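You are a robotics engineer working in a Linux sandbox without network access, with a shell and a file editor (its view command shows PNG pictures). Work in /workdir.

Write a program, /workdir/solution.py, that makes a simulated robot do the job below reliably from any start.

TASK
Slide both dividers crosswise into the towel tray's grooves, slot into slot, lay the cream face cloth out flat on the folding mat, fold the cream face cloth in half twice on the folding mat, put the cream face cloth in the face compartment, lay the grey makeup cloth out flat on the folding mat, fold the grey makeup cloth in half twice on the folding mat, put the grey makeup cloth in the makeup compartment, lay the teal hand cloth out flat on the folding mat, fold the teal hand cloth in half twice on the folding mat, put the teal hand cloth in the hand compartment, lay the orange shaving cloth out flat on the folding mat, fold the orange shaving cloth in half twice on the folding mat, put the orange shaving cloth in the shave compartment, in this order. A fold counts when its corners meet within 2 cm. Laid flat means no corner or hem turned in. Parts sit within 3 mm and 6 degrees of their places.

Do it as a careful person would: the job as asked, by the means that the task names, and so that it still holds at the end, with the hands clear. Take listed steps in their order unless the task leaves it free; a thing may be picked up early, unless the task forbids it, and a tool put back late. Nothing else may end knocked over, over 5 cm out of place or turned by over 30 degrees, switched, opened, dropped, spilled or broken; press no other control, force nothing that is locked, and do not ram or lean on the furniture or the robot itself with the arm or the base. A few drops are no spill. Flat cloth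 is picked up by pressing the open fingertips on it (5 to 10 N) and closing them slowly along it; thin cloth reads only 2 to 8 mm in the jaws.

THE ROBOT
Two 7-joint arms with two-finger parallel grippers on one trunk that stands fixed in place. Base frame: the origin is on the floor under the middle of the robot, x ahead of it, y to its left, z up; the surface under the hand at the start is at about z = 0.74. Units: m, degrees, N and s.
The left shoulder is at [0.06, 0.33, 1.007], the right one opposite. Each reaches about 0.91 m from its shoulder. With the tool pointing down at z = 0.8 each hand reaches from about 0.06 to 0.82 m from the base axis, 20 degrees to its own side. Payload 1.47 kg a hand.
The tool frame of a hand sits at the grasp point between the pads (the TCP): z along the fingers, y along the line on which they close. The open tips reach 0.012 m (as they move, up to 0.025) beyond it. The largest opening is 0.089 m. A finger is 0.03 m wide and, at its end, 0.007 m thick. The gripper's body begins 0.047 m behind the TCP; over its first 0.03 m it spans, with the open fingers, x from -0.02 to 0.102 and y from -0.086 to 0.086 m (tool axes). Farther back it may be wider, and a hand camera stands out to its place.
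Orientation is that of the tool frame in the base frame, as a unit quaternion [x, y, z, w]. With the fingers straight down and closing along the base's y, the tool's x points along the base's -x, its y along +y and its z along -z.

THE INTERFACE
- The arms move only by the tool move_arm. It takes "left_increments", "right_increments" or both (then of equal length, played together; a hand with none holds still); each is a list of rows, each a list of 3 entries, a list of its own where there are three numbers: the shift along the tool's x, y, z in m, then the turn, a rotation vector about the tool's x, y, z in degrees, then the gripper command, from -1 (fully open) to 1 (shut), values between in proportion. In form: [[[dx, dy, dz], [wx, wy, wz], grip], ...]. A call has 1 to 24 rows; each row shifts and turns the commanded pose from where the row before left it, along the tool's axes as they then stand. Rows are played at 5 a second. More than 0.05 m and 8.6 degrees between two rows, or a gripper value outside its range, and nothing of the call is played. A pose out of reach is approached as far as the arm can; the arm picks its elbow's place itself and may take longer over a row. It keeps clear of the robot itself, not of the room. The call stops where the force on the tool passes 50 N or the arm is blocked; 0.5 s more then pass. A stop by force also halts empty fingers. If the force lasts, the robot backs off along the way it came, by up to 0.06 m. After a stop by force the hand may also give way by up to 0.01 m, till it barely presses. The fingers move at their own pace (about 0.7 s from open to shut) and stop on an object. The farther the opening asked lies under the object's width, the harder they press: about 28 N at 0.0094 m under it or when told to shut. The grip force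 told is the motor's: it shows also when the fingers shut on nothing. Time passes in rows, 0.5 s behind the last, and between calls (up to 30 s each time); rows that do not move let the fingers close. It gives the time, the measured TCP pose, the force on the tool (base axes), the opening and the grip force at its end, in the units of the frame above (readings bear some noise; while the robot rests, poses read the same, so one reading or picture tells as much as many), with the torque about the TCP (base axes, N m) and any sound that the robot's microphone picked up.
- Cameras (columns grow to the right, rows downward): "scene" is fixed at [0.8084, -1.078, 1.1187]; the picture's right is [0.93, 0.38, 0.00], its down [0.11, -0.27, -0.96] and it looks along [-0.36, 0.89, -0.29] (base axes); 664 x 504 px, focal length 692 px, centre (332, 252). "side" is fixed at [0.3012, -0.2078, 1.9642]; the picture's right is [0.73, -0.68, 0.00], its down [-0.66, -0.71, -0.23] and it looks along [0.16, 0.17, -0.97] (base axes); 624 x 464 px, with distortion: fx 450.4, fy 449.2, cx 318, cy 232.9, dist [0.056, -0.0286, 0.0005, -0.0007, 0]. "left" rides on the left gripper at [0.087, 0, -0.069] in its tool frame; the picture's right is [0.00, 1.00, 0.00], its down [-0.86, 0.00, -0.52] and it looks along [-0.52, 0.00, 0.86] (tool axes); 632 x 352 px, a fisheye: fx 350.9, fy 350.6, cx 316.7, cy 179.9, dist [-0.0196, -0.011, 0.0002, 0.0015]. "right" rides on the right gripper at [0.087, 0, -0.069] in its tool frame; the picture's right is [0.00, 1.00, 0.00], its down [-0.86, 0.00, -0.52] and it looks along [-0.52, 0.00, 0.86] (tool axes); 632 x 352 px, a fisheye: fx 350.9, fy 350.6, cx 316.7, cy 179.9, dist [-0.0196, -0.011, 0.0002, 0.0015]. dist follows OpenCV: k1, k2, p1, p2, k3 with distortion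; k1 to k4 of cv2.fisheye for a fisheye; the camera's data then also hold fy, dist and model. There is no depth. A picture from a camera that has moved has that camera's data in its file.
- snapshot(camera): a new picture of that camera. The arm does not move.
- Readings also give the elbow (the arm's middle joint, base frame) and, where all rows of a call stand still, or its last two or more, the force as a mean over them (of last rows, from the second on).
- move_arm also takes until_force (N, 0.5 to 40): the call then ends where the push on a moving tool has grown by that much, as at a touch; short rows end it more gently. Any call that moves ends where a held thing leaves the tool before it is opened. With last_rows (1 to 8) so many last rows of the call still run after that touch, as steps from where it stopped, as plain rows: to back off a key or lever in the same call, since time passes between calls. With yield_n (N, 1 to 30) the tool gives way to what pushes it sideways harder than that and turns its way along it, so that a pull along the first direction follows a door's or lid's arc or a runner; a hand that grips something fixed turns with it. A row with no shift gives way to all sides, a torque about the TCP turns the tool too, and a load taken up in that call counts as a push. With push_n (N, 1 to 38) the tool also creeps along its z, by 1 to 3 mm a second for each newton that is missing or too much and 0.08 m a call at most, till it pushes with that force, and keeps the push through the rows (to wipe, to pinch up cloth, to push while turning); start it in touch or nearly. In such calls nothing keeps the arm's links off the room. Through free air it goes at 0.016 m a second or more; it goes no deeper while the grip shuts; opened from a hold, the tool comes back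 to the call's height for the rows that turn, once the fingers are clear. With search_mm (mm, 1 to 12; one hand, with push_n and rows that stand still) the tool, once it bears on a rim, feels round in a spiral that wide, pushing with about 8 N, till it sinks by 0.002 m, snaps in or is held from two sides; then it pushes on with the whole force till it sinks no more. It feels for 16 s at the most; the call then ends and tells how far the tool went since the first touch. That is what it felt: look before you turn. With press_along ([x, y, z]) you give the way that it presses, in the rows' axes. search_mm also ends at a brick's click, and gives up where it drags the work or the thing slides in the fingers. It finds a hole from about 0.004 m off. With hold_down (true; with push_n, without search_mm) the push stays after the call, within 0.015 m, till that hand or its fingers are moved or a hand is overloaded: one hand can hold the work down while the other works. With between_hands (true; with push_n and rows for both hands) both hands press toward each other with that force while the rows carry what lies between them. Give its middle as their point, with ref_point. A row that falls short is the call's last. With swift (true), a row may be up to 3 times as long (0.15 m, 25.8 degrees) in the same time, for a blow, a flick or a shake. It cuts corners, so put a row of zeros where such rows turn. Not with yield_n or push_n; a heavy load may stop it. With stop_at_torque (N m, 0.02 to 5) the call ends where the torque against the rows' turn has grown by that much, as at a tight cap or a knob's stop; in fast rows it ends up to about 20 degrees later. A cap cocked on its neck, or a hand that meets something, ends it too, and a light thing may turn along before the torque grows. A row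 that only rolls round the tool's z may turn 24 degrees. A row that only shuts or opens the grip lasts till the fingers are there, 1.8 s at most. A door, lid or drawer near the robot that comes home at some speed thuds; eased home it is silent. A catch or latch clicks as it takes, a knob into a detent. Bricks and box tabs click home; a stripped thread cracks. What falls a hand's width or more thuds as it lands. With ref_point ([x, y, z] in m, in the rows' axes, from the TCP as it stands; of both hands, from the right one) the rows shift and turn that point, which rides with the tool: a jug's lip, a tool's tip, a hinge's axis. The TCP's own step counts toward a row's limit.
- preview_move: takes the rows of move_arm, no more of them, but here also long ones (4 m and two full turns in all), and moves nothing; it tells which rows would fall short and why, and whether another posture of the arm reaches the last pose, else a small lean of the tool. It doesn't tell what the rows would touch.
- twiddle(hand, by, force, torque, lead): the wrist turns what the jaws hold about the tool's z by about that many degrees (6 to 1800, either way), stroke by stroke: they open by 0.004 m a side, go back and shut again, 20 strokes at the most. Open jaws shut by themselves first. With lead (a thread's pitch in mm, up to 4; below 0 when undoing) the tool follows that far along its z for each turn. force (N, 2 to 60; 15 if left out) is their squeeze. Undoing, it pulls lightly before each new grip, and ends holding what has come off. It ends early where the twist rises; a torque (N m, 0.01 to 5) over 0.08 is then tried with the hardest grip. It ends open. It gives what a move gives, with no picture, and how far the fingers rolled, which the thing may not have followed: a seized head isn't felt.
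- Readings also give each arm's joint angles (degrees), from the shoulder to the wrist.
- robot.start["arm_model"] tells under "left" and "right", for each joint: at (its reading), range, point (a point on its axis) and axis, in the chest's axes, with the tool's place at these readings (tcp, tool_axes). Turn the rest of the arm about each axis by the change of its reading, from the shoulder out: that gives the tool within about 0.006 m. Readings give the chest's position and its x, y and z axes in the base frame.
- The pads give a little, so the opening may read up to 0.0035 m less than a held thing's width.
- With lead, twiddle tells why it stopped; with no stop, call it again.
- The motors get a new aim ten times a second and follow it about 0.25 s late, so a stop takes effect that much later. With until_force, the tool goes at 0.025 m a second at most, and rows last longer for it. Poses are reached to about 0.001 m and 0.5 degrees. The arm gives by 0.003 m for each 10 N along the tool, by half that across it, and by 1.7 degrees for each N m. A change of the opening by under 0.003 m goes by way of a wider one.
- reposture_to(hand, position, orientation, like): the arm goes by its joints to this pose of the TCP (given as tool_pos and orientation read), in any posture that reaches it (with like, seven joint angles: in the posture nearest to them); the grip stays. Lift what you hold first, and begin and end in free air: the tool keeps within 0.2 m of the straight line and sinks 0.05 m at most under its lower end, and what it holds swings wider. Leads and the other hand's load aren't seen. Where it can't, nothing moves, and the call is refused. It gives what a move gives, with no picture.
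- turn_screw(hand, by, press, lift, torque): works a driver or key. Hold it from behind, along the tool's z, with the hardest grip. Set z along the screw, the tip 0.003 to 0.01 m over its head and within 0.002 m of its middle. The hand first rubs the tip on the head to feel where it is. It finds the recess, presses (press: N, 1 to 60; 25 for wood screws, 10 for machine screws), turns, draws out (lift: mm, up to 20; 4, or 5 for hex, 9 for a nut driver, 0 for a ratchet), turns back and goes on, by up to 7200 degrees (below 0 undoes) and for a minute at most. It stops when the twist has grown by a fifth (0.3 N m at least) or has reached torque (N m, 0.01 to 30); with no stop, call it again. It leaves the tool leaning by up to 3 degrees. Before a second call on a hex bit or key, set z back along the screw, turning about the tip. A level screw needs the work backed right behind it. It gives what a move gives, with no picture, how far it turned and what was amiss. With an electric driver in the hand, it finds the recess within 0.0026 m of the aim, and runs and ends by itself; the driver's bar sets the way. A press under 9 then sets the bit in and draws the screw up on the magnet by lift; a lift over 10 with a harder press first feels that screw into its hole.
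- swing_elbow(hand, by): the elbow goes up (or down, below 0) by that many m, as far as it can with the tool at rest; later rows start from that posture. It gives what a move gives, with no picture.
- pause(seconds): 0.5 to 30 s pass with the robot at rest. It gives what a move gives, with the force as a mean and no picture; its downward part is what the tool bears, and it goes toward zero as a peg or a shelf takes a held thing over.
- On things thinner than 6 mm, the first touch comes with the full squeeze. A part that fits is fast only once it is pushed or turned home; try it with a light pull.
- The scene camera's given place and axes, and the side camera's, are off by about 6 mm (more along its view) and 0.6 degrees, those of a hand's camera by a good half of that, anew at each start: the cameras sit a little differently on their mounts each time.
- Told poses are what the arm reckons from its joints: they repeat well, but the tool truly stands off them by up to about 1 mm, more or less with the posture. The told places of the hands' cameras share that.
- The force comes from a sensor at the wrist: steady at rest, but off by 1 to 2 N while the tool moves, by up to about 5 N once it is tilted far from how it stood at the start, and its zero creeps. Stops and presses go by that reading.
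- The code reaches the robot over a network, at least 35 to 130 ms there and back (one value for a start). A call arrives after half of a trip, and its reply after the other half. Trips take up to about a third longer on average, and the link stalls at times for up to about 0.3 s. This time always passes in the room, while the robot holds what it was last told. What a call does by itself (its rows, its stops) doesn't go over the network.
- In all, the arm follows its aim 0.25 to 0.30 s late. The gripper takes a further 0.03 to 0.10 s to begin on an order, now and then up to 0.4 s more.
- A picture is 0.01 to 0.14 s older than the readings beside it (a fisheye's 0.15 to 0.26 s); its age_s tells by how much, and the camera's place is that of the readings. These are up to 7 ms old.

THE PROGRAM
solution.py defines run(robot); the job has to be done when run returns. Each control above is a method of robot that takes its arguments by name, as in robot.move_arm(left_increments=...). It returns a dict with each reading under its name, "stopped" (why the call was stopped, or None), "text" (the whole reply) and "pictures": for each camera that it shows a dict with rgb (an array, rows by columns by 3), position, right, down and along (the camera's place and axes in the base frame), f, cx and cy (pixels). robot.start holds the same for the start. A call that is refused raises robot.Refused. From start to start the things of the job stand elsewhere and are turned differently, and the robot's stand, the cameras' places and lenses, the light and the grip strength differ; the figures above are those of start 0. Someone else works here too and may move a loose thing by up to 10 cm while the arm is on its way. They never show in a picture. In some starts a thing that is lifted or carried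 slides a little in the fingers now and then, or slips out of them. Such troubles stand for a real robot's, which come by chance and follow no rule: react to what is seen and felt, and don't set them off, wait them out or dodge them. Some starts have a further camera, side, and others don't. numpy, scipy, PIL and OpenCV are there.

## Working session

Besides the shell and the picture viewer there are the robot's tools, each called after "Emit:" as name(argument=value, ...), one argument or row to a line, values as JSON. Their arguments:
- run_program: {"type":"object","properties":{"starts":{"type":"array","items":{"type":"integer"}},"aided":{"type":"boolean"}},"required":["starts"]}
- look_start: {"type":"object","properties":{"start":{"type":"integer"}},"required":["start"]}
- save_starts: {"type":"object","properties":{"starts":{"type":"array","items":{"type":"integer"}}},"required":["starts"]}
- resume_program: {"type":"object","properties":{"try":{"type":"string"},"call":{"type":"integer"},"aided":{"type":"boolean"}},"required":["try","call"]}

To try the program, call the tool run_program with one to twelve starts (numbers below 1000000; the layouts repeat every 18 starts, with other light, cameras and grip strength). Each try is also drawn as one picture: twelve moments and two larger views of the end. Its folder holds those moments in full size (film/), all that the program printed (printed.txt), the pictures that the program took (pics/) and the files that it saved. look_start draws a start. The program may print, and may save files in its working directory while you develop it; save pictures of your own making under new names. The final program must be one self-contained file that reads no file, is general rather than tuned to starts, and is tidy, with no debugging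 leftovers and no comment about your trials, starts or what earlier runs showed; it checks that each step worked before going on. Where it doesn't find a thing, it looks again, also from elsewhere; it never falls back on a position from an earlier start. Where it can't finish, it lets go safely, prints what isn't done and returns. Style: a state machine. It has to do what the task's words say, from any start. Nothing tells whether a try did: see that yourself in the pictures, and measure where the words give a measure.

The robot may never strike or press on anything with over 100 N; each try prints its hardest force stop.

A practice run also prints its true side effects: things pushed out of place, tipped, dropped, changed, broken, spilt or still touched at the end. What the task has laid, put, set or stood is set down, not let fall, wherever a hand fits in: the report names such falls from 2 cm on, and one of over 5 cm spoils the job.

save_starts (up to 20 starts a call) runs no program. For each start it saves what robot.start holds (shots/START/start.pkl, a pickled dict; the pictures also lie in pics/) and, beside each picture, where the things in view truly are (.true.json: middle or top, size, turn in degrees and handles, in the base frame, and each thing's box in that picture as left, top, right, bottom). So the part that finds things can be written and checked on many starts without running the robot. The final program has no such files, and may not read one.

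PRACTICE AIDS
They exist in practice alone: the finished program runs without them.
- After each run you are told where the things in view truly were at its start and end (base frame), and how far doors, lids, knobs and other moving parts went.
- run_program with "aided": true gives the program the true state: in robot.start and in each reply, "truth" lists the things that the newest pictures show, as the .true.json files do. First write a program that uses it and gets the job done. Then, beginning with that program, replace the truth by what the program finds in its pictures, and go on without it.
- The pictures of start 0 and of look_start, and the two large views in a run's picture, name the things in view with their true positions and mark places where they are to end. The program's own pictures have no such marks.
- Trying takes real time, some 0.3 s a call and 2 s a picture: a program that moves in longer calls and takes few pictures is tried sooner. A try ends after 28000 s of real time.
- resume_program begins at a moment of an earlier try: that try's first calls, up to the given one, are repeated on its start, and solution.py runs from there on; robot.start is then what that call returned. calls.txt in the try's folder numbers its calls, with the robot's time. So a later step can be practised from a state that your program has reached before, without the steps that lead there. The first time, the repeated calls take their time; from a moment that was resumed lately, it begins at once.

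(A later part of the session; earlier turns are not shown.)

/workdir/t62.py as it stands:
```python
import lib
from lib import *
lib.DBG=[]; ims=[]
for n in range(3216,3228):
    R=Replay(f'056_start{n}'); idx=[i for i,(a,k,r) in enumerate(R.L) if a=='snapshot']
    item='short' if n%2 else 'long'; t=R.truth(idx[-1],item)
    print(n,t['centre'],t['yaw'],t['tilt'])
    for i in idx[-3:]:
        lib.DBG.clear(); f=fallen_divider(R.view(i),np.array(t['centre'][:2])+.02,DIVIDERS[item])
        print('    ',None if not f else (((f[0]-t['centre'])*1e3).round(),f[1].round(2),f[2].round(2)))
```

Emit:
run_program(
  starts=[3216,3217,3218,3219,3220,3221,3222,3223,3224,3225,3226,3227],
  aided=true,
)

```text
start 3216: the program ran to its end; ended at 254 s after 157 calls; force stops 0; side effects: none; picture: runs/057_start3216/film.png
truly, at the start (base frame, m): short tray divider middle [0.695, -0.37, 0.766], turned -90.0 degrees; long tray divider middle [0.735, -0.37, 0.766], turned -90.0 degrees; cream face cloth middle [0.394, 0.348, 0.759], its own corners [[0.314, 0.286, 0.743], [0.412, 0.312, 0.742], [0.49, 0.313, 0.746], [0.343, 0.471, 0.748]], 38% lying open; folding mat top [0.415, 0.05, 0.743], turned -90.0 degrees; face compartment top [0.389, -0.255, 0.745], turned -90.0 degrees; grey makeup cloth middle [0.703, 0.374, 0.759], its own corners [[0.756, 0.299, 0.743], [0.755, 0.401, 0.744], [0.748, 0.463, 0.743], [0.589, 0.323, 0.747]], 37% lying open; makeup compartment top [0.389, -0.426, 0.745], turned -90.0 degrees; teal hand cloth middle [0.672, 0.163, 0.758], its own corners [[0.676, 0.252, 0.749], [0.727, 0.16, 0.743], [0.54, 0.115, 0.746], [0.752, 0.082, 0.745]], 37% lying open; hand compartment top [0.57, -0.255, 0.745], turned -90.0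 degrees; orange shaving cloth middle [0.646, -0.061, 0.759], its own corners [[0.585, 0.019, 0.743], [0.601, -0.076, 0.743], [0.6, -0.151, 0.745], [0.772, -0.018, 0.749]], 39% lying open; shave compartment top [0.57, -0.426, 0.745], turned -90.0 degrees; bamboo towel tray middle [0.48, -0.34, 0.76], turned -90.0 degrees
truly, at the end (base frame, m): short tray divider middle [0.484, -0.348, 0.767], turned -90.0 degrees; long tray divider middle [0.485, -0.347, 0.767], turned 0.0 degrees; cream face cloth middle [0.394, 0.348, 0.759], its own corners [[0.314, 0.286, 0.743], [0.412, 0.312, 0.742], [0.49, 0.313, 0.746], [0.343, 0.471, 0.748]], 38% lying open; folding mat top [0.415, 0.05, 0.743], turned -90.0 degrees; face compartment top [0.393, -0.262, 0.745], turned -90.0 degrees; grey makeup cloth middle [0.703, 0.374, 0.759], its own corners [[0.756, 0.299, 0.743], [0.755, 0.401, 0.744], [0.748, 0.463, 0.743], [0.589, 0.323, 0.747]], 37% lying open; makeup compartment top [0.394, -0.433, 0.745], turned -90.0 degrees; teal hand cloth middle [0.672, 0.163, 0.758], its own corners [[0.676, 0.252, 0.749], [0.727, 0.16, 0.743], [0.54, 0.115, 0.746], [0.752, 0.082, 0.745]], 37% lying open; hand compartment top [0.574, -0.262, 0.745], turned -90.0 degrees; orange shaving cloth middle [0.646, -0.061, 0.759], its own corners [[0.585, 0.019, 0.743], [0.601, -0.076, 0.743], [0.6, -0.151, 0.745], [0.772, -0.018, 0.749]], 39% lying open; shave compartment top [0.575, -0.433, 0.745], turned -90.0 degrees; bamboo towel tray middle [0.484, -0.348, 0.76], turned -90.0 degrees
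wall 347 began 09:47:39

start 3217: the program ran to its end; ended at 221 s after 161 calls; force stops 0; side effects: none; picture: runs/057_start3217/film.png
truly, at the start (base frame, m): short tray divider middle [0.695, -0.37, 0.766], turned -90.0 degrees; long tray divider middle [0.735, -0.37, 0.766], turned -90.0 degrees; cream face cloth middle [0.366, 0.338, 0.759], its own corners [[0.294, 0.284, 0.743], [0.393, 0.267, 0.744], [0.458, 0.285, 0.743], [0.33, 0.457, 0.748]], 37% lying open; folding mat top [0.415, 0.05, 0.743], turned -90.0 degrees; face compartment top [0.389, -0.255, 0.745], turned -90.0 degrees; grey makeup cloth middle [0.714, 0.391, 0.76], its own corners [[0.777, 0.313, 0.743], [0.752, 0.406, 0.742], [0.741, 0.488, 0.745], [0.603, 0.328, 0.748]], 36% lying open; makeup compartment top [0.389, -0.426, 0.745], turned -90.0 degrees; teal hand cloth middle [0.672, 0.163, 0.758], its own corners [[0.676, 0.252, 0.749], [0.727, 0.16, 0.743], [0.54, 0.115, 0.746], [0.752, 0.082, 0.745]], 37% lying open; hand compartment top [0.57, -0.255, 0.745], turned -90.0 degrees; orange shaving cloth middle [0.646, -0.061, 0.759], its own corners [[0.585, 0.019, 0.743], [0.601, -0.076, 0.743], [0.6, -0.151, 0.745], [0.772, -0.018, 0.749]], 39% lying open; shave compartment top [0.57, -0.426, 0.745], turned -90.0 degrees; bamboo towel tray middle [0.48, -0.34, 0.76], turned -90.0 degrees
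truly, at the end (base frame, m): short tray divider middle [0.681, -0.385, 0.768], turned -90.0 degrees; long tray divider middle [0.735, -0.37, 0.766], turned -90.0 degrees; cream face cloth middle [0.366, 0.338, 0.759], its own corners [[0.294, 0.284, 0.743], [0.393, 0.267, 0.744], [0.458, 0.285, 0.743], [0.33, 0.457, 0.748]], 37% lying open; folding mat top [0.415, 0.05, 0.743], turned -90.0 degrees; face compartment top [0.389, -0.255, 0.745], turned -90.0 degrees; grey makeup cloth middle [0.714, 0.391, 0.76], its own corners [[0.777, 0.313, 0.743], [0.752, 0.406, 0.742], [0.741, 0.488, 0.745], [0.603, 0.328, 0.748]], 36% lying open; makeup compartment top [0.389, -0.426, 0.745], turned -90.0 degrees; teal hand cloth middle [0.672, 0.163, 0.758], its own corners [[0.676, 0.252, 0.749], [0.727, 0.16, 0.743], [0.54, 0.115, 0.746], [0.752, 0.082, 0.745]], 37% lying open; hand compartment top [0.57, -0.255, 0.745], turned -90.0 degrees; orange shaving cloth middle [0.646, -0.061, 0.759], its own corners [[0.585, 0.019, 0.743], [0.601, -0.076, 0.743], [0.6, -0.151, 0.745], [0.772, -0.018, 0.749]], 39% lying open; shave compartment top [0.57, -0.426, 0.745], turned -90.0 degrees; bamboo towel tray middle [0.48, -0.34, 0.76], turned -90.0 degrees
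Not done: the short divider, the long divider - dev loops
wall 320 began 09:47:40

start 3218: the program ran to its end; ended at 333 s after 191 calls; force stops 0; side effects: none; picture: runs/057_start3218/film.png
truly, at the start (base frame, m): short tray divider middle [0.695, -0.37, 0.766], turned -90.0 degrees; long tray divider middle [0.735, -0.37, 0.766], turned -90.0 degrees; cream face cloth middle [0.376, 0.374, 0.759], its own corners [[0.306, 0.32, 0.743], [0.402, 0.301, 0.744], [0.463, 0.316, 0.743], [0.341, 0.495, 0.748]], 37% lying open; folding mat top [0.415, 0.05, 0.743], turned -90.0 degrees; face compartment top [0.389, -0.255, 0.745], turned -90.0 degrees; grey makeup cloth middle [0.673, 0.418, 0.761], its own corners [[0.732, 0.34, 0.743], [0.712, 0.437, 0.742], [0.719, 0.505, 0.746], [0.553, 0.372, 0.747]], 36% lying open; makeup compartment top [0.389, -0.426, 0.745], turned -90.0 degrees; teal hand cloth middle [0.68, 0.174, 0.757], its own corners [[0.665, 0.262, 0.746], [0.734, 0.185, 0.743], [0.549, 0.108, 0.749], [0.779, 0.102, 0.746]], 39% lying open; hand compartment top [0.57, -0.255, 0.745], turned -90.0 degrees; orange shaving cloth middle [0.646, -0.061, 0.759], its own corners [[0.585, 0.019, 0.743], [0.601, -0.076, 0.743], [0.6, -0.151, 0.745], [0.772, -0.018, 0.749]], 39% lying open; shave compartment top [0.57, -0.426, 0.745], turned -90.0 degrees; bamboo towel tray middle [0.48, -0.34, 0.76], turned -90.0 degrees
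truly, at the end (base frame, m): short tray divider middle [0.478, -0.345, 0.767], turned -90.0 degrees; long tray divider middle [0.444, 0.088, 0.749], turned -179.0 degrees; cream face cloth middle [0.376, 0.374, 0.759], its own corners [[0.306, 0.32, 0.743], [0.402, 0.301, 0.744], [0.463, 0.316, 0.743], [0.341, 0.495, 0.748]], 37% lying open; folding mat top [0.415, 0.05, 0.743], turned -90.0 degrees; face compartment top [0.388, -0.259, 0.745], turned -90.0 degrees; grey makeup cloth middle [0.673, 0.418, 0.761], its own corners [[0.732, 0.34, 0.743], [0.712, 0.437, 0.742], [0.719, 0.505, 0.746], [0.553, 0.372, 0.747]], 36% lying open; makeup compartment top [0.387, -0.43, 0.745], turned -90.0 degrees; teal hand cloth middle [0.68, 0.173, 0.756], its own corners [[0.665, 0.262, 0.746], [0.734, 0.185, 0.743], [0.548, 0.104, 0.746], [0.781, 0.104, 0.746]], 41% lying open; hand compartment top [0.569, -0.259, 0.745], turned -90.0 degrees; orange shaving cloth middle [0.646, -0.061, 0.759], its own corners [[0.585, 0.019, 0.743], [0.601, -0.076, 0.743], [0.6, -0.151, 0.745], [0.772, -0.018, 0.749]], 39% lying open; shave compartment top [0.568, -0.43, 0.745], turned -90.0 degrees
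Not done: the long divider - dev limit
wall 553 began 09:47:32

start 3219: the program ran to its end; ended at 171 s after 139 calls; force stops 0; side effects: none; picture: runs/057_start3219/film.png
truly, at the start (base frame, m): short tray divider middle [0.745, -0.32, 0.766], turned -90.0 degrees; long tray divider middle [0.785, -0.32, 0.766], turned -90.0 degrees; cream face cloth middle [0.45, 0.422, 0.761], its own corners [[0.38, 0.353, 0.743], [0.474, 0.387, 0.743], [0.547, 0.409, 0.745], [0.382, 0.534, 0.746]], 35% lying open; folding mat top [0.465, 0.1, 0.743], turned -90.0 degrees; face compartment top [0.439, -0.205, 0.745], turned -90.0 degrees; grey makeup cloth middle [0.732, 0.439, 0.758], its own corners [[0.759, 0.317, 0.744], [0.778, 0.452, 0.743], [0.775, 0.53, 0.746], [0.61, 0.4, 0.749]], 41% lying open; makeup compartment top [0.439, -0.376, 0.745], turned -90.0 degrees; teal hand cloth middle [0.722, 0.213, 0.758], its own corners [[0.726, 0.302, 0.749], [0.777, 0.21, 0.743], [0.59, 0.165, 0.746], [0.802, 0.132, 0.745]], 37% lying open; hand compartment top [0.62, -0.205, 0.745], turned -90.0 degrees; orange shaving cloth middle [0.696, -0.01, 0.759], its own corners [[0.635, 0.069, 0.743], [0.651, -0.026, 0.743], [0.65, -0.101, 0.745], [0.822, 0.032, 0.749]], 39% lying open; shave compartment top [0.62, -0.376, 0.745], turned -90.0 degrees
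truly, at the end (base frame, m): short tray divider middle [0.731, -0.319, 0.76], turned -90.0 degrees; long tray divider middle [0.785, -0.32, 0.766], turned -90.0 degrees; cream face cloth middle [0.45, 0.422, 0.761], its own corners [[0.38, 0.353, 0.743], [0.474, 0.387, 0.743], [0.547, 0.409, 0.745], [0.382, 0.534, 0.746]], 35% lying open; folding mat top [0.465, 0.1, 0.743], turned -90.0 degrees; face compartment top [0.439, -0.205, 0.745], turned -90.0 degrees; grey makeup cloth middle [0.732, 0.439, 0.758], its own corners [[0.759, 0.317, 0.744], [0.778, 0.452, 0.743], [0.775, 0.53, 0.746], [0.61, 0.4, 0.749]], 41% lying open; makeup compartment top [0.439, -0.376, 0.745], turned -90.0 degrees; teal hand cloth middle [0.722, 0.213, 0.758], its own corners [[0.726, 0.302, 0.749], [0.777, 0.21, 0.743], [0.59, 0.165, 0.746], [0.802, 0.132, 0.745]], 37% lying open; hand compartment top [0.62, -0.204, 0.745], turned -90.0 degrees; orange shaving cloth middle [0.696, -0.01, 0.759], its own corners [[0.635, 0.069, 0.743], [0.651, -0.026, 0.743], [0.65, -0.101, 0.745], [0.822, 0.032, 0.749]], 39% lying open; shave compartment top [0.62, -0.375, 0.745], turned -90.0 degrees; bamboo towel tray middle [0.53, -0.29, 0.76], turned -90.0 degrees
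Not done: the short divider, the long divider - dev loops
wall 266 began 09:47:42

start 3220: the program ran to its end; ended at 255 s after 182 calls; force stops 0; side effects: none; picture: runs/057_start3220/film.png
truly, at the start (base frame, m): short tray divider middle [0.695, -0.32, 0.766], turned -90.0 degrees; long tray divider middle [0.735, -0.32, 0.766], turned -90.0 degrees; cream face cloth middle [0.401, 0.401, 0.76], its own corners [[0.329, 0.329, 0.743], [0.423, 0.364, 0.743], [0.499, 0.387, 0.745], [0.328, 0.507, 0.749]], 35% lying open; folding mat top [0.415, 0.1, 0.743], turned -90.0 degrees; face compartment top [0.389, -0.205, 0.745], turned -90.0 degrees; grey makeup cloth middle [0.689, 0.469, 0.76], its own corners [[0.749, 0.384, 0.764], [0.731, 0.485, 0.743], [0.717, 0.567, 0.746], [0.582, 0.405, 0.749]], 35% lying open; makeup compartment top [0.389, -0.376, 0.745], turned -90.0 degrees; teal hand cloth middle [0.698, 0.219, 0.758], its own corners [[0.704, 0.313, 0.757], [0.749, 0.213, 0.743], [0.559, 0.175, 0.747], [0.776, 0.14, 0.743]], 37% lying open; hand compartment top [0.57, -0.205, 0.745], turned -90.0 degrees; orange shaving cloth middle [0.646, -0.011, 0.759], its own corners [[0.585, 0.069, 0.743], [0.601, -0.026, 0.743], [0.6, -0.101, 0.745], [0.772, 0.032, 0.749]], 39% lying open; shave compartment top [0.57, -0.376, 0.745], turned -90.0 degrees; bamboo towel tray middle [0.48, -0.29, 0.76], turned -90.0 degrees
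truly, at the end (base frame, m): short tray divider middle [0.477, -0.295, 0.767], turned -90.0 degrees; long tray divider middle [0.679, -0.312, 0.769], turned -91.0 degrees; cream face cloth middle [0.401, 0.401, 0.76], its own corners [[0.329, 0.329, 0.743], [0.423, 0.364, 0.743], [0.499, 0.387, 0.745], [0.328, 0.507, 0.749]], 35% lying open; folding mat top [0.415, 0.1, 0.743], turned -90.0 degrees; face compartment top [0.387, -0.209, 0.745], turned -90.0 degrees; grey makeup cloth middle [0.689, 0.469, 0.76], its own corners [[0.749, 0.384, 0.764], [0.731, 0.485, 0.743], [0.717, 0.567, 0.746], [0.582, 0.405, 0.749]], 35% lying open; makeup compartment top [0.387, -0.38, 0.745], turned -90.0 degrees; teal hand cloth middle [0.698, 0.219, 0.758], its own corners [[0.704, 0.313, 0.757], [0.749, 0.213, 0.743], [0.559, 0.175, 0.747], [0.776, 0.14, 0.743]], 37% lying open; hand compartment top [0.568, -0.209, 0.745], turned -90.0 degrees; orange shaving cloth middle [0.646, -0.011, 0.759], its own corners [[0.585, 0.069, 0.743], [0.601, -0.026, 0.743], [0.6, -0.101, 0.745], [0.772, 0.032, 0.749]], 39% lying open; shave compartment top [0.568, -0.38, 0.745], turned -90.0 degrees; bamboo towel tray middle [0.477, -0.294, 0.76], turned -90.0 degrees
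Not done: the long divider - dev loops
wall 354 began 09:48:16

start 3221: the program ran to its end; ended at 312 s after 196 calls; force stops 0; side effects: none; picture: runs/057_start3221/film.png
truly, at the start (base frame, m): short tray divider middle [0.645, -0.27, 0.766], turned -90.0 degrees; long tray divider middle [0.685, -0.27, 0.766], turned -90.0 degrees; cream face cloth middle [0.328, 0.457, 0.759], its own corners [[0.256, 0.397, 0.743], [0.353, 0.396, 0.744], [0.414, 0.408, 0.743], [0.281, 0.578, 0.748]], 38% lying open; folding mat top [0.365, 0.15, 0.743], turned -90.0 degrees; face compartment top [0.34, -0.155, 0.745], turned -90.0 degrees; grey makeup cloth middle [0.654, 0.494, 0.759], its own corners [[0.708, 0.42, 0.743], [0.692, 0.505, 0.743], [0.701, 0.58, 0.744], [0.535, 0.443, 0.748]], 37% lying open; makeup compartment top [0.34, -0.325, 0.745], turned -90.0 degrees; teal hand cloth middle [0.624, 0.282, 0.758], its own corners [[0.635, 0.38, 0.751], [0.672, 0.273, 0.743], [0.487, 0.241, 0.746], [0.71, 0.195, 0.746]], 41% lying open; hand compartment top [0.521, -0.155, 0.745], turned -90.0 degrees; orange shaving cloth middle [0.596, 0.047, 0.76], its own corners [[0.536, 0.106, 0.744], [0.554, 0.032, 0.743], [0.553, -0.046, 0.746], [0.723, 0.087, 0.748]], 37% lying open; shave compartment top [0.521, -0.325, 0.745], turned -90.0 degrees; bamboo towel tray middle [0.43, -0.24, 0.76], turned -90.0 degrees
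truly, at the end (base frame, m): short tray divider middle [0.395, 0.185, 0.747], turned 180.0 degrees; long tray divider middle [0.685, -0.27, 0.766], turned -90.0 degrees; cream face cloth middle [0.328, 0.457, 0.759], its own corners [[0.256, 0.397, 0.743], [0.353, 0.396, 0.744], [0.414, 0.408, 0.743], [0.281, 0.578, 0.748]], 38% lying open; folding mat top [0.365, 0.15, 0.743], turned -90.0 degrees; face compartment top [0.34, -0.155, 0.745], turned -90.0 degrees; grey makeup cloth middle [0.654, 0.494, 0.759], its own corners [[0.708, 0.42, 0.743], [0.692, 0.505, 0.743], [0.701, 0.58, 0.744], [0.535, 0.443, 0.748]], 37% lying open; makeup compartment top [0.34, -0.326, 0.745], turned -90.0 degrees; teal hand cloth middle [0.624, 0.282, 0.757], its own corners [[0.635, 0.38, 0.75], [0.672, 0.273, 0.743], [0.482, 0.249, 0.746], [0.71, 0.195, 0.746]], 42% lying open; hand compartment top [0.521, -0.154, 0.745], turned -90.0 degrees; orange shaving cloth middle [0.596, 0.047, 0.76], its own corners [[0.536, 0.106, 0.744], [0.554, 0.032, 0.743], [0.553, -0.046, 0.746], [0.723, 0.087, 0.748]], 37% lying open; shave compartment top [0.521, -0.325, 0.745], turned -90.0 degrees; bamboo towel tray middle [0.43, -0.24, 0.76], turned -90.0 degrees
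Not done: the short divider, the long divider - dev loops
wall 512 began 09:46:48

start 3222: the program ran to its end; ended at 290 s after 182 calls; force stops 0; side effects: none; picture: runs/057_start3222/film.png
truly, at the start (base frame, m): short tray divider middle [0.695, -0.37, 0.766], turned -90.0 degrees; long tray divider middle [0.735, -0.37, 0.766], turned -90.0 degrees; cream face cloth middle [0.365, 0.347, 0.758], its own corners [[0.293, 0.293, 0.743], [0.389, 0.271, 0.744], [0.455, 0.288, 0.743], [0.33, 0.472, 0.748]], 40% lying open; folding mat top [0.415, 0.05, 0.743], turned -90.0 degrees; face compartment top [0.389, -0.255, 0.745], turned -90.0 degrees; grey makeup cloth middle [0.69, 0.414, 0.76], its own corners [[0.758, 0.331, 0.743], [0.731, 0.436, 0.743], [0.71, 0.511, 0.746], [0.582, 0.347, 0.749]], 35% lying open; makeup compartment top [0.389, -0.426, 0.745], turned -90.0 degrees; teal hand cloth middle [0.663, 0.178, 0.758], its own corners [[0.659, 0.261, 0.747], [0.713, 0.177, 0.743], [0.532, 0.115, 0.747], [0.755, 0.107, 0.745]], 39% lying open; hand compartment top [0.57, -0.255, 0.745], turned -90.0 degrees; orange shaving cloth middle [0.646, -0.061, 0.759], its own corners [[0.585, 0.019, 0.743], [0.601, -0.076, 0.743], [0.6, -0.151, 0.745], [0.772, -0.018, 0.749]], 39% lying open; shave compartment top [0.57, -0.426, 0.745], turned -90.0 degrees; bamboo towel tray middle [0.48, -0.34, 0.76], turned -90.0 degrees
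truly, at the end (base frame, m): short tray divider middle [0.483, -0.346, 0.767], turned -90.0 degrees; long tray divider middle [0.484, -0.345, 0.767], turned 0.0 degrees; cream face cloth middle [0.365, 0.347, 0.758], its own corners [[0.293, 0.293, 0.743], [0.389, 0.271, 0.744], [0.455, 0.288, 0.743], [0.33, 0.472, 0.748]], 40% lying open; folding mat top [0.415, 0.05, 0.743], turned -90.0 degrees; face compartment top [0.392, -0.26, 0.745], turned -90.0 degrees; grey makeup cloth middle [0.69, 0.414, 0.76], its own corners [[0.758, 0.331, 0.743], [0.731, 0.436, 0.743], [0.71, 0.511, 0.746], [0.582, 0.347, 0.749]], 35% lying open; makeup compartment top [0.393, -0.431, 0.745], turned -90.0 degrees; teal hand cloth middle [0.663, 0.178, 0.758], its own corners [[0.659, 0.261, 0.747], [0.713, 0.177, 0.743], [0.532, 0.115, 0.747], [0.755, 0.107, 0.745]], 39% lying open; hand compartment top [0.573, -0.26, 0.745], turned -90.0 degrees; orange shaving cloth middle [0.646, -0.061, 0.759], its own corners [[0.585, 0.019, 0.743], [0.601, -0.076, 0.743], [0.6, -0.151, 0.745], [0.772, -0.018, 0.749]], 39% lying open; shave compartment top [0.574, -0.431, 0.745], turned -90.0 degrees; bamboo towel tray middle [0.483, -0.346, 0.76], turned -90.0 degrees
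wall 418 began 09:46:48

start 3223: the program ran to its end; ended at 210 s after 132 calls; force stops 0; side effects: none; picture: runs/057_start3223/film.png
truly, at the start (base frame, m): short tray divider middle [0.645, -0.32, 0.766], turned -90.0 degrees; long tray divider middle [0.685, -0.32, 0.766], turned -90.0 degrees; cream face cloth middle [0.315, 0.419, 0.76], its own corners [[0.241, 0.363, 0.743], [0.326, 0.382, 0.743], [0.4, 0.372, 0.75], [0.267, 0.539, 0.749]], 37% lying open; folding mat top [0.365, 0.1, 0.743], turned -90.0 degrees; face compartment top [0.339, -0.205, 0.745], turned -90.0 degrees; grey makeup cloth middle [0.6, 0.478, 0.76], its own corners [[0.653, 0.403, 0.743], [0.637, 0.492, 0.743], [0.637, 0.569, 0.744], [0.485, 0.431, 0.748]], 37% lying open; makeup compartment top [0.339, -0.376, 0.745], turned -90.0 degrees; teal hand cloth middle [0.65, 0.234, 0.757], its own corners [[0.654, 0.325, 0.743], [0.709, 0.24, 0.743], [0.524, 0.165, 0.744], [0.746, 0.165, 0.744]], 38% lying open; hand compartment top [0.52, -0.205, 0.745], turned -90.0 degrees; orange shaving cloth middle [0.621, -0.004, 0.759], its own corners [[0.566, 0.079, 0.743], [0.588, -0.021, 0.742], [0.585, -0.096, 0.746], [0.741, 0.049, 0.747]], 37% lying open; shave compartment top [0.52, -0.376, 0.745], turned -90.0 degrees
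truly, at the end (base frame, m): short tray divider middle [0.428, -0.294, 0.767], turned -90.0 degrees; long tray divider middle [0.685, -0.32, 0.766], turned -90.0 degrees; cream face cloth middle [0.315, 0.419, 0.76], its own corners [[0.241, 0.363, 0.743], [0.326, 0.382, 0.743], [0.4, 0.372, 0.75], [0.267, 0.539, 0.749]], 37% lying open; folding mat top [0.365, 0.1, 0.743], turned -90.0 degrees; face compartment top [0.337, -0.209, 0.745], turned -90.0 degrees; grey makeup cloth middle [0.6, 0.478, 0.76], its own corners [[0.653, 0.403, 0.743], [0.637, 0.492, 0.743], [0.637, 0.569, 0.744], [0.485, 0.431, 0.748]], 37% lying open; makeup compartment top [0.338, -0.38, 0.745], turned -90.0 degrees; teal hand cloth middle [0.65, 0.234, 0.757], its own corners [[0.654, 0.325, 0.743], [0.709, 0.24, 0.743], [0.524, 0.165, 0.744], [0.746, 0.165, 0.744]], 38% lying open; hand compartment top [0.518, -0.208, 0.745], turned -90.0 degrees; orange shaving cloth middle [0.621, -0.004, 0.759], its own corners [[0.566, 0.079, 0.743], [0.588, -0.021, 0.742], [0.585, -0.096, 0.746], [0.741, 0.049, 0.747]], 37% lying open; shave compartment top [0.519, -0.379, 0.745], turned -90.0 degrees; bamboo towel tray middle [0.428, -0.294, 0.76], turned -90.0 degrees
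wall 322 began 09:47:17

start 3224: the program ran to its end; ended at 334 s after 188 calls; force stops 0; side effects: none; picture: runs/057_start3224/film.png
truly, at the start (base frame, m): short tray divider middle [0.695, -0.37, 0.766], turned -90.0 degrees; long tray divider middle [0.735, -0.37, 0.766], turned -90.0 degrees; cream face cloth middle [0.392, 0.36, 0.76], its own corners [[0.319, 0.306, 0.743], [0.413, 0.287, 0.744], [0.477, 0.304, 0.743], [0.361, 0.485, 0.749]], 37% lying open; folding mat top [0.415, 0.05, 0.743], turned -90.0 degrees; face compartment top [0.389, -0.255, 0.745], turned -90.0 degrees; grey makeup cloth middle [0.704, 0.432, 0.759], its own corners [[0.776, 0.376, 0.743], [0.737, 0.461, 0.743], [0.7, 0.536, 0.745], [0.609, 0.341, 0.749]], 38% lying open; makeup compartment top [0.389, -0.426, 0.745], turned -90.0 degrees; teal hand cloth middle [0.688, 0.158, 0.76], its own corners [[0.692, 0.243, 0.765], [0.751, 0.165, 0.743], [0.553, 0.125, 0.748], [0.762, 0.065, 0.746]], 38% lying open; hand compartment top [0.57, -0.255, 0.745], turned -90.0 degrees; orange shaving cloth middle [0.646, -0.061, 0.759], its own corners [[0.585, 0.019, 0.743], [0.601, -0.076, 0.743], [0.6, -0.151, 0.745], [0.772, -0.018, 0.749]], 39% lying open; shave compartment top [0.57, -0.426, 0.745], turned -90.0 degrees; bamboo towel tray middle [0.48, -0.34, 0.76], turned -90.0 degrees
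truly, at the end (base frame, m): short tray divider middle [0.478, -0.345, 0.767], turned -90.0 degrees; long tray divider middle [0.445, 0.09, 0.752], turned -179.0 degrees; cream face cloth middle [0.392, 0.36, 0.76], its own corners [[0.319, 0.306, 0.743], [0.413, 0.287, 0.744], [0.477, 0.304, 0.743], [0.361, 0.485, 0.749]], 37% lying open; folding mat top [0.415, 0.05, 0.743], turned -90.0 degrees; face compartment top [0.387, -0.26, 0.745], turned -90.0 degrees; grey makeup cloth middle [0.704, 0.432, 0.759], its own corners [[0.776, 0.376, 0.743], [0.737, 0.461, 0.743], [0.7, 0.536, 0.745], [0.609, 0.341, 0.749]], 38% lying open; makeup compartment top [0.388, -0.431, 0.745], turned -90.0 degrees; teal hand cloth middle [0.685, 0.159, 0.757], its own corners [[0.688, 0.248, 0.755], [0.751, 0.167, 0.743], [0.551, 0.122, 0.75], [0.764, 0.066, 0.746]], 39% lying open; hand compartment top [0.568, -0.259, 0.745], turned -90.0 degrees; orange shaving cloth middle [0.646, -0.061, 0.759], its own corners [[0.585, 0.019, 0.743], [0.601, -0.076, 0.743], [0.6, -0.151, 0.745], [0.772, -0.018, 0.749]], 39% lying open; shave compartment top [0.569, -0.43, 0.745], turned -90.0 degrees
Not done: the long divider - dev limit
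wall 569 began 09:46:46

start 3225: the program ran to its end; ended at 347 s after 208 calls; force stops 0; side effects: none; picture: runs/057_start3225/film.png
truly, at the start (base frame, m): short tray divider middle [0.645, -0.42, 0.766], turned -90.0 degrees; long tray divider middle [0.685, -0.42, 0.766], turned -90.0 degrees; cream face cloth middle [0.333, 0.323, 0.76], its own corners [[0.261, 0.267, 0.743], [0.354, 0.254, 0.744], [0.418, 0.27, 0.743], [0.292, 0.444, 0.748]], 37% lying open; folding mat top [0.365, 0.0, 0.743], turned -90.0 degrees; face compartment top [0.339, -0.305, 0.745], turned -90.0 degrees; grey makeup cloth middle [0.664, 0.337, 0.76], its own corners [[0.716, 0.264, 0.743], [0.734, 0.365, 0.744], [0.717, 0.422, 0.743], [0.546, 0.297, 0.748]], 36% lying open; makeup compartment top [0.339, -0.476, 0.745], turned -90.0 degrees; teal hand cloth middle [0.641, 0.128, 0.759], its own corners [[0.639, 0.209, 0.75], [0.695, 0.124, 0.743], [0.509, 0.09, 0.747], [0.723, 0.044, 0.746]], 37% lying open; hand compartment top [0.52, -0.305, 0.745], turned -90.0 degrees; orange shaving cloth middle [0.596, -0.111, 0.759], its own corners [[0.535, -0.031, 0.743], [0.551, -0.126, 0.743], [0.55, -0.201, 0.745], [0.722, -0.068, 0.749]], 39% lying open; shave compartment top [0.52, -0.476, 0.745], turned -90.0 degrees; bamboo towel tray middle [0.43, -0.39, 0.76], turned -90.0 degrees
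truly, at the end (base frame, m): short tray divider middle [0.397, 0.036, 0.746], turned 180.0 degrees; long tray divider middle [0.685, -0.42, 0.766], turned -90.0 degrees; cream face cloth middle [0.333, 0.323, 0.76], its own corners [[0.261, 0.267, 0.743], [0.354, 0.254, 0.744], [0.418, 0.27, 0.743], [0.292, 0.444, 0.748]], 37% lying open; folding mat top [0.365, 0.0, 0.743], turned -90.0 degrees; face compartment top [0.339, -0.305, 0.745], turned -90.0 degrees; grey makeup cloth middle [0.664, 0.337, 0.76], its own corners [[0.716, 0.264, 0.743], [0.734, 0.365, 0.744], [0.717, 0.422, 0.743], [0.546, 0.297, 0.748]], 36% lying open; makeup compartment top [0.339, -0.476, 0.745], turned -90.0 degrees; teal hand cloth middle [0.64, 0.13, 0.758], its own corners [[0.639, 0.209, 0.749], [0.695, 0.124, 0.743], [0.511, 0.116, 0.746], [0.723, 0.044, 0.746]], 38% lying open; hand compartment top [0.52, -0.305, 0.745], turned -90.0 degrees; orange shaving cloth middle [0.596, -0.111, 0.759], its own corners [[0.535, -0.031, 0.743], [0.551, -0.126, 0.743], [0.55, -0.201, 0.745], [0.722, -0.068, 0.749]], 39% lying open; shave compartment top [0.52, -0.476, 0.745], turned -90.0 degrees
Not done: the short divider, the long divider - dev limit
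wall 547 began 09:47:49

start 3226: the program ran to its end; ended at 340 s after 206 calls; force stops 0; side effects: none; picture: runs/057_start3226/film.png
truly, at the start (base frame, m): short tray divider middle [0.645, -0.42, 0.766], turned -90.0 degrees; long tray divider middle [0.685, -0.42, 0.766], turned -90.0 degrees; cream face cloth middle [0.323, 0.295, 0.76], its own corners [[0.255, 0.229, 0.743], [0.34, 0.251, 0.743], [0.408, 0.245, 0.746], [0.283, 0.416, 0.748]], 37% lying open; folding mat top [0.365, 0.0, 0.743], turned -90.0 degrees; face compartment top [0.339, -0.305, 0.745], turned -90.0 degrees; grey makeup cloth middle [0.625, 0.327, 0.76], its own corners [[0.678, 0.252, 0.743], [0.662, 0.342, 0.743], [0.661, 0.418, 0.743], [0.51, 0.281, 0.748]], 36% lying open; makeup compartment top [0.339, -0.476, 0.745], turned -90.0 degrees; teal hand cloth middle [0.622, 0.113, 0.758], its own corners [[0.626, 0.202, 0.749], [0.677, 0.11, 0.743], [0.49, 0.065, 0.746], [0.702, 0.032, 0.745]], 37% lying open; hand compartment top [0.52, -0.305, 0.745], turned -90.0 degrees; orange shaving cloth middle [0.596, -0.111, 0.759], its own corners [[0.535, -0.031, 0.743], [0.551, -0.126, 0.743], [0.55, -0.201, 0.745], [0.722, -0.068, 0.749]], 39% lying open; shave compartment top [0.52, -0.476, 0.745], turned -90.0 degrees; bamboo towel tray middle [0.43, -0.39, 0.76], turned -90.0 degrees
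truly, at the end (base frame, m): short tray divider middle [0.428, -0.395, 0.767], turned -90.0 degrees; long tray divider middle [0.395, 0.035, 0.749], turned -180.0 degrees; cream face cloth middle [0.323, 0.295, 0.76], its own corners [[0.255, 0.229, 0.743], [0.34, 0.251, 0.743], [0.408, 0.245, 0.746], [0.283, 0.416, 0.748]], 37% lying open; folding mat top [0.365, 0.0, 0.743], turned -90.0 degrees; face compartment top [0.337, -0.309, 0.745], turned -90.0 degrees; grey makeup cloth middle [0.625, 0.327, 0.76], its own corners [[0.678, 0.252, 0.743], [0.662, 0.342, 0.743], [0.661, 0.418, 0.743], [0.51, 0.281, 0.748]], 36% lying open; makeup compartment top [0.337, -0.48, 0.745], turned -90.0 degrees; teal hand cloth middle [0.621, 0.112, 0.756], its own corners [[0.626, 0.202, 0.749], [0.677, 0.109, 0.743], [0.488, 0.069, 0.746], [0.703, 0.032, 0.745]], 39% lying open; hand compartment top [0.518, -0.31, 0.745], turned -90.0 degrees; orange shaving cloth middle [0.596, -0.111, 0.759], its own corners [[0.535, -0.031, 0.743], [0.551, -0.126, 0.743], [0.55, -0.201, 0.746], [0.722, -0.068, 0.749]], 39% lying open; shave compartment top [0.518, -0.481, 0.745], turned -90.0 degrees
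Not done: the long divider - dev limit
wall 538 began 09:46:44

start 3227: the program ran to its end; ended at 303 s after 183 calls; force stops 0; side effects: none; picture: runs/057_start3227/film.png
truly, at the start (base frame, m): short tray divider middle [0.695, -0.37, 0.766], turned -90.0 degrees; long tray divider middle [0.735, -0.37, 0.766], turned -90.0 degrees; cream face cloth middle [0.388, 0.357, 0.761], its own corners [[0.304, 0.298, 0.748], [0.405, 0.318, 0.743], [0.485, 0.331, 0.745], [0.327, 0.467, 0.749]], 35% lying open; folding mat top [0.415, 0.05, 0.743], turned -90.0 degrees; face compartment top [0.389, -0.255, 0.745], turned -90.0 degrees; grey makeup cloth middle [0.701, 0.392, 0.759], its own corners [[0.749, 0.306, 0.744], [0.752, 0.401, 0.743], [0.768, 0.47, 0.744], [0.569, 0.381, 0.748]], 39% lying open; makeup compartment top [0.389, -0.426, 0.745], turned -90.0 degrees; teal hand cloth middle [0.672, 0.163, 0.758], its own corners [[0.676, 0.252, 0.749], [0.727, 0.16, 0.743], [0.54, 0.115, 0.746], [0.752, 0.082, 0.745]], 37% lying open; hand compartment top [0.57, -0.255, 0.745], turned -90.0 degrees; orange shaving cloth middle [0.646, -0.061, 0.759], its own corners [[0.585, 0.019, 0.743], [0.601, -0.076, 0.743], [0.6, -0.151, 0.745], [0.772, -0.018, 0.749]], 39% lying open; shave compartment top [0.57, -0.426, 0.745], turned -90.0 degrees; bamboo towel tray middle [0.48, -0.34, 0.76], turned -90.0 degrees
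truly, at the end (base frame, m): short tray divider middle [0.71, -0.364, 0.758], turned -89.0 degrees; long tray divider middle [0.735, -0.371, 0.766], turned -89.0 degrees; cream face cloth middle [0.388, 0.357, 0.761], its own corners [[0.304, 0.298, 0.748], [0.405, 0.318, 0.743], [0.485, 0.331, 0.745], [0.327, 0.467, 0.749]], 35% lying open; folding mat top [0.415, 0.05, 0.743], turned -90.0 degrees; face compartment top [0.389, -0.255, 0.745], turned -90.0 degrees; grey makeup cloth middle [0.701, 0.392, 0.759], its own corners [[0.749, 0.306, 0.744], [0.752, 0.401, 0.743], [0.768, 0.47, 0.744], [0.569, 0.381, 0.748]], 39% lying open; makeup compartment top [0.389, -0.426, 0.745], turned -90.0 degrees; teal hand cloth middle [0.672, 0.163, 0.758], its own corners [[0.676, 0.252, 0.749], [0.727, 0.16, 0.743], [0.54, 0.115, 0.746], [0.752, 0.082, 0.745]], 37% lying open; hand compartment top [0.57, -0.255, 0.745], turned -90.0 degrees; orange shaving cloth middle [0.646, -0.061, 0.759], its own corners [[0.585, 0.019, 0.743], [0.601, -0.076, 0.743], [0.6, -0.151, 0.745], [0.772, -0.018, 0.749]], 39% lying open; shave compartment top [0.57, -0.426, 0.745], turned -90.0 degrees; bamboo towel tray middle [0.48, -0.34, 0.76], turned -90.0 degrees
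Not done: the short divider, the long divider - dev loops
wall 456 began 09:46:45
```

```bash
cd /workdir && cp final_052.py solution.py; for n in 3216 3218 3221 3225 3227 3220 3219; do echo == $n; sed -n '/DROPPED/,$p' runs/057_start$n/trace.txt | grep -E "edgewise|passed|HAND_OVER ->" | sed -e 's/  */ /g' -e 's/trayyaw.*//' | cut -c1-150 | head -6; done; grep -m1 -B5 -A4 passed runs/057_start3221/trace.txt | cut -c1-260
```

```text
== 3216
== 3218
 . edgewise -0.178 [ 0.6979 -0.5439 0.7611] [ 0.6979 -0.5439 0.7497 89.4098 0. 0. 0.056 ] 0.0447 | [222.5 -21.5 -9.5] yaw-91.0 tilt90 
 . passed 0.0052 0.0447 [-1. 1.4 0.1] | [-32.5 422.5 80.5] yaw179.0 tilt45 
@82 t=146 long HAND_OVER -> TAKE_DIVIDER [-33.5 429.5 -18.5] yaw179.0 tilt90 
 . edgewise -0.09 [0.3542 0.0883 0.7464] [ 0.3535 0.0884 0.7435 -1.6042 -0.3437 0.0048 0.056 ] 0.0447 | [-32.5 430.5 -18.5] yaw178.0 tilt90 
 . passed 0.0052 0.0447 [0.9 3.1 0.3] | [-31.5 424.5 81.5] yaw180.0 tilt45 
@108 t=191 long HAND_OVER -> TAKE_DIVIDER [-31.5 429.5 -18.5] yaw180.0 tilt90 
== 3221
 . edgewise -0.152 [ 0.5718 -0.4179 0.7828] [ 0.5727 -0.418 0.7798 89.1092 -0.0816 -0.0803 0.056 ] 0.045 | [144.5 -24.5 -1.5] yaw-91.0 tilt90 
 . passed 0.0053 0.0453 [-1. 2.1 -0.3] | [-35.5 419.5 80.5] yaw180.0 tilt43 
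@61 t=104 short HAND_OVER -> TAKE_DIVIDER [-35.5 425.5 -20.5] yaw180.0 tilt90 
 . edgewise 0.12 [0.5149 0.1827 0.7483] [ 0.5152 0.1834 0.7453 -0.1146 0.0001 0.1146 0.056 ] 0.045 | [-36.5 424.5 -20.5] yaw180.0 tilt90 
 . passed 0.0053 0.045 [-0.5 3. -0.3] | [-33.5 420.5 82.5] yaw-180.0 tilt45 
@99 t=168 short HAND_OVER -> TAKE_DIVIDER [-34.5 426.5 -20.5] yaw180.0 tilt90 
== 3225
 . edgewise -0.09 [ 0.4578 -0.4841 0.7755] [ 0.4578 -0.4841 0.764 85.6739 0. 0. 0.056 ] 0.0448 | [34.5 -3.5 -2.5] yaw-94.0 tilt90 
 . passed 0.0056 0.0448 [-0.2 -0.7 2.7] | [-34.5 420.5 82.5] yaw-179.0 tilt45 
@64 t=111 short HAND_OVER -> TAKE_DIVIDER [-34.5 426.5 -21.5] yaw180.0 tilt90 
 . edgewise 0.12 [0.5152 0.0356 0.7487] [0.5159 0.0356 0.7429 0. 0.2292 0.1146 0.056 ] 0.0451 | [-34.5 426.5 -21.5] yaw180.0 tilt90 
 . passed 0.0053 0.0448 [-0.2 3.1 0.4] | [-34.5 422.5 81.5] yaw-179.0 tilt45 
@113 t=185 short HAND_OVER -> TAKE_DIVIDER [-34.5 427.5 -21.5] yaw180.0 tilt90 
== 3227
 . edgewise 0.168 [ 0.7118 -0.1942 0.7587] [ 0.7118 -0.1942 0.7472 86.6843 0. 0. 0.056 ] 0.0504 | [224.5 -22.5 -9.5] yaw-92.0 tilt90 
 . edgewise 0.12 [ 0.7134 -0.2439 0.7731] [ 0.7134 -0.2439 0.7613 88.3296 0. 0. 0.056 ] 0.0367 | [224.5 -22.5 -9.5] yaw-91.0 tilt90 
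 . edgewise 0.152 [ 0.7169 -0.2119 0.7598] [ 0.7169 -0.2119 0.7478 87.8744 -0. 0. 0.056 ] 0.0359 | [228.5 -22.5 -4.5] yaw-90.0 tilt90 
 . edgewise -0.168 [ 0.7112 -0.5315 0.76 ] [ 0.7112 -0.5315 0.7469 93.1127 0. 0. 0.056 ] 0.0504 | [224.5 -22.5 -9.5] yaw-88.0 tilt90 
 . edgewise -0.152 [ 0.7146 -0.5164 0.7579] [ 0.7146 -0.5164 0.7469 92.6952 -0. 0. 0.056 ] 0.05 | [230.5 -22.5 -9.5] yaw-89.0 tilt90 
 . edgewise -0.152 [ 0.7223 -0.5161 0.7627] [ 0.7223 -0.5161 0.7479 91.2741 0. 0. 0.056 ] 0.0363 | [230.5 -24.5 -2.5] yaw-89.0 tilt90 
== 3220
 . edgewise -0.178 [ 0.6769 -0.4924 0.7695] [ 0.6769 -0.4924 0.7442 89.5266 0. 0. 0.056 ] 0.0348 | [202.5 -17.5 1.5] yaw-91.0 tilt47 
 . edgewise -0.178 [ 0.675 -0.4924 0.7689] [ 0.675 -0.4924 0.7444 89.0804 0. 0. 0.056 ] 0.0348 | [201.5 -17.5 1.5] yaw-91.0 tilt48 
 . edgewise -0.178 [ 0.6744 -0.4914 0.7713] [ 0.6744 -0.4914 0.7461 88.1301 0. 0. 0.056 ] 0.0348 | [201.5 -17.5 1.5] yaw-92.0 tilt48 
 . edgewise -0.178 [ 0.6753 -0.4911 0.7701] [ 0.6753 -0.4911 0.7447 88.6469 0. 0. 0.056 ] 0.0348 | [202.5 -17.5 1.5] yaw-91.0 tilt47 
== 3219
@53 t=82 short PICK_UP_FALLEN -> HAND_OVER [144.5 -24.5  -1.5] yaw-91.0 tilt90 trayyaw-90.0
#54 move t=83.3 w=2 l=6 swift=True L[0.3967,0.2804,0.9511] F[-0.8,0.4,-0.5] w0.0549 g0.0  
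#55 move t=88.7 w=6 l=24 r=24 L[0.3967,0.2803,0.9512] F[-0.5,0.4,-0.5] w0.0549 g0.0 R[0.2988,0.0803,0.8685] F[-0.1,0.1,-0.6] w0.045 g26.5  
#56 move t=92.9 w=7 l=17 r=17 L[0.3961,0.1942,0.864] F[-0.7,0.2,-0.4] w0.0549 g0.1 R[0.2416,0.1662,0.8608] F[-0.3,-0.6,-0.3] w0.045 g26.5  
#57 move t=95.1 w=3 l=5 L[0.3965,0.1962,0.8658] F[-1.0,2.1,-0.3] w0.0053 g27.0  
   . passed 0.0053 0.0453 [-1.   2.1 -0.3] | [-35.5 419.5  80.5] yaw180.0 tilt43 trayyaw-90.0
#58 snap t=95.1 w=1 camera=right  
#59 move t=97.8 w=4 l=9 r=9 L[0.3968,0.279,0.9494] F[-0.6,0.2,-0.2] w0.0549 g0.1 R[0.2418,0.1839,0.869] F[-0.4,0.1,-0.5] w0.0453 g26.9  
#60 move t=102.5 w=10 r=21 until_force=5 R[0.2414,0.1838,0.7677] F[-0.4,0.2,-0.5] w0.0453 g26.3  
#61 move t=104.5 w=4 r=7 R[0.2416,0.1843,0.8349] F[-0.5,0.2,0.2] w0.0595 g0.0  
```

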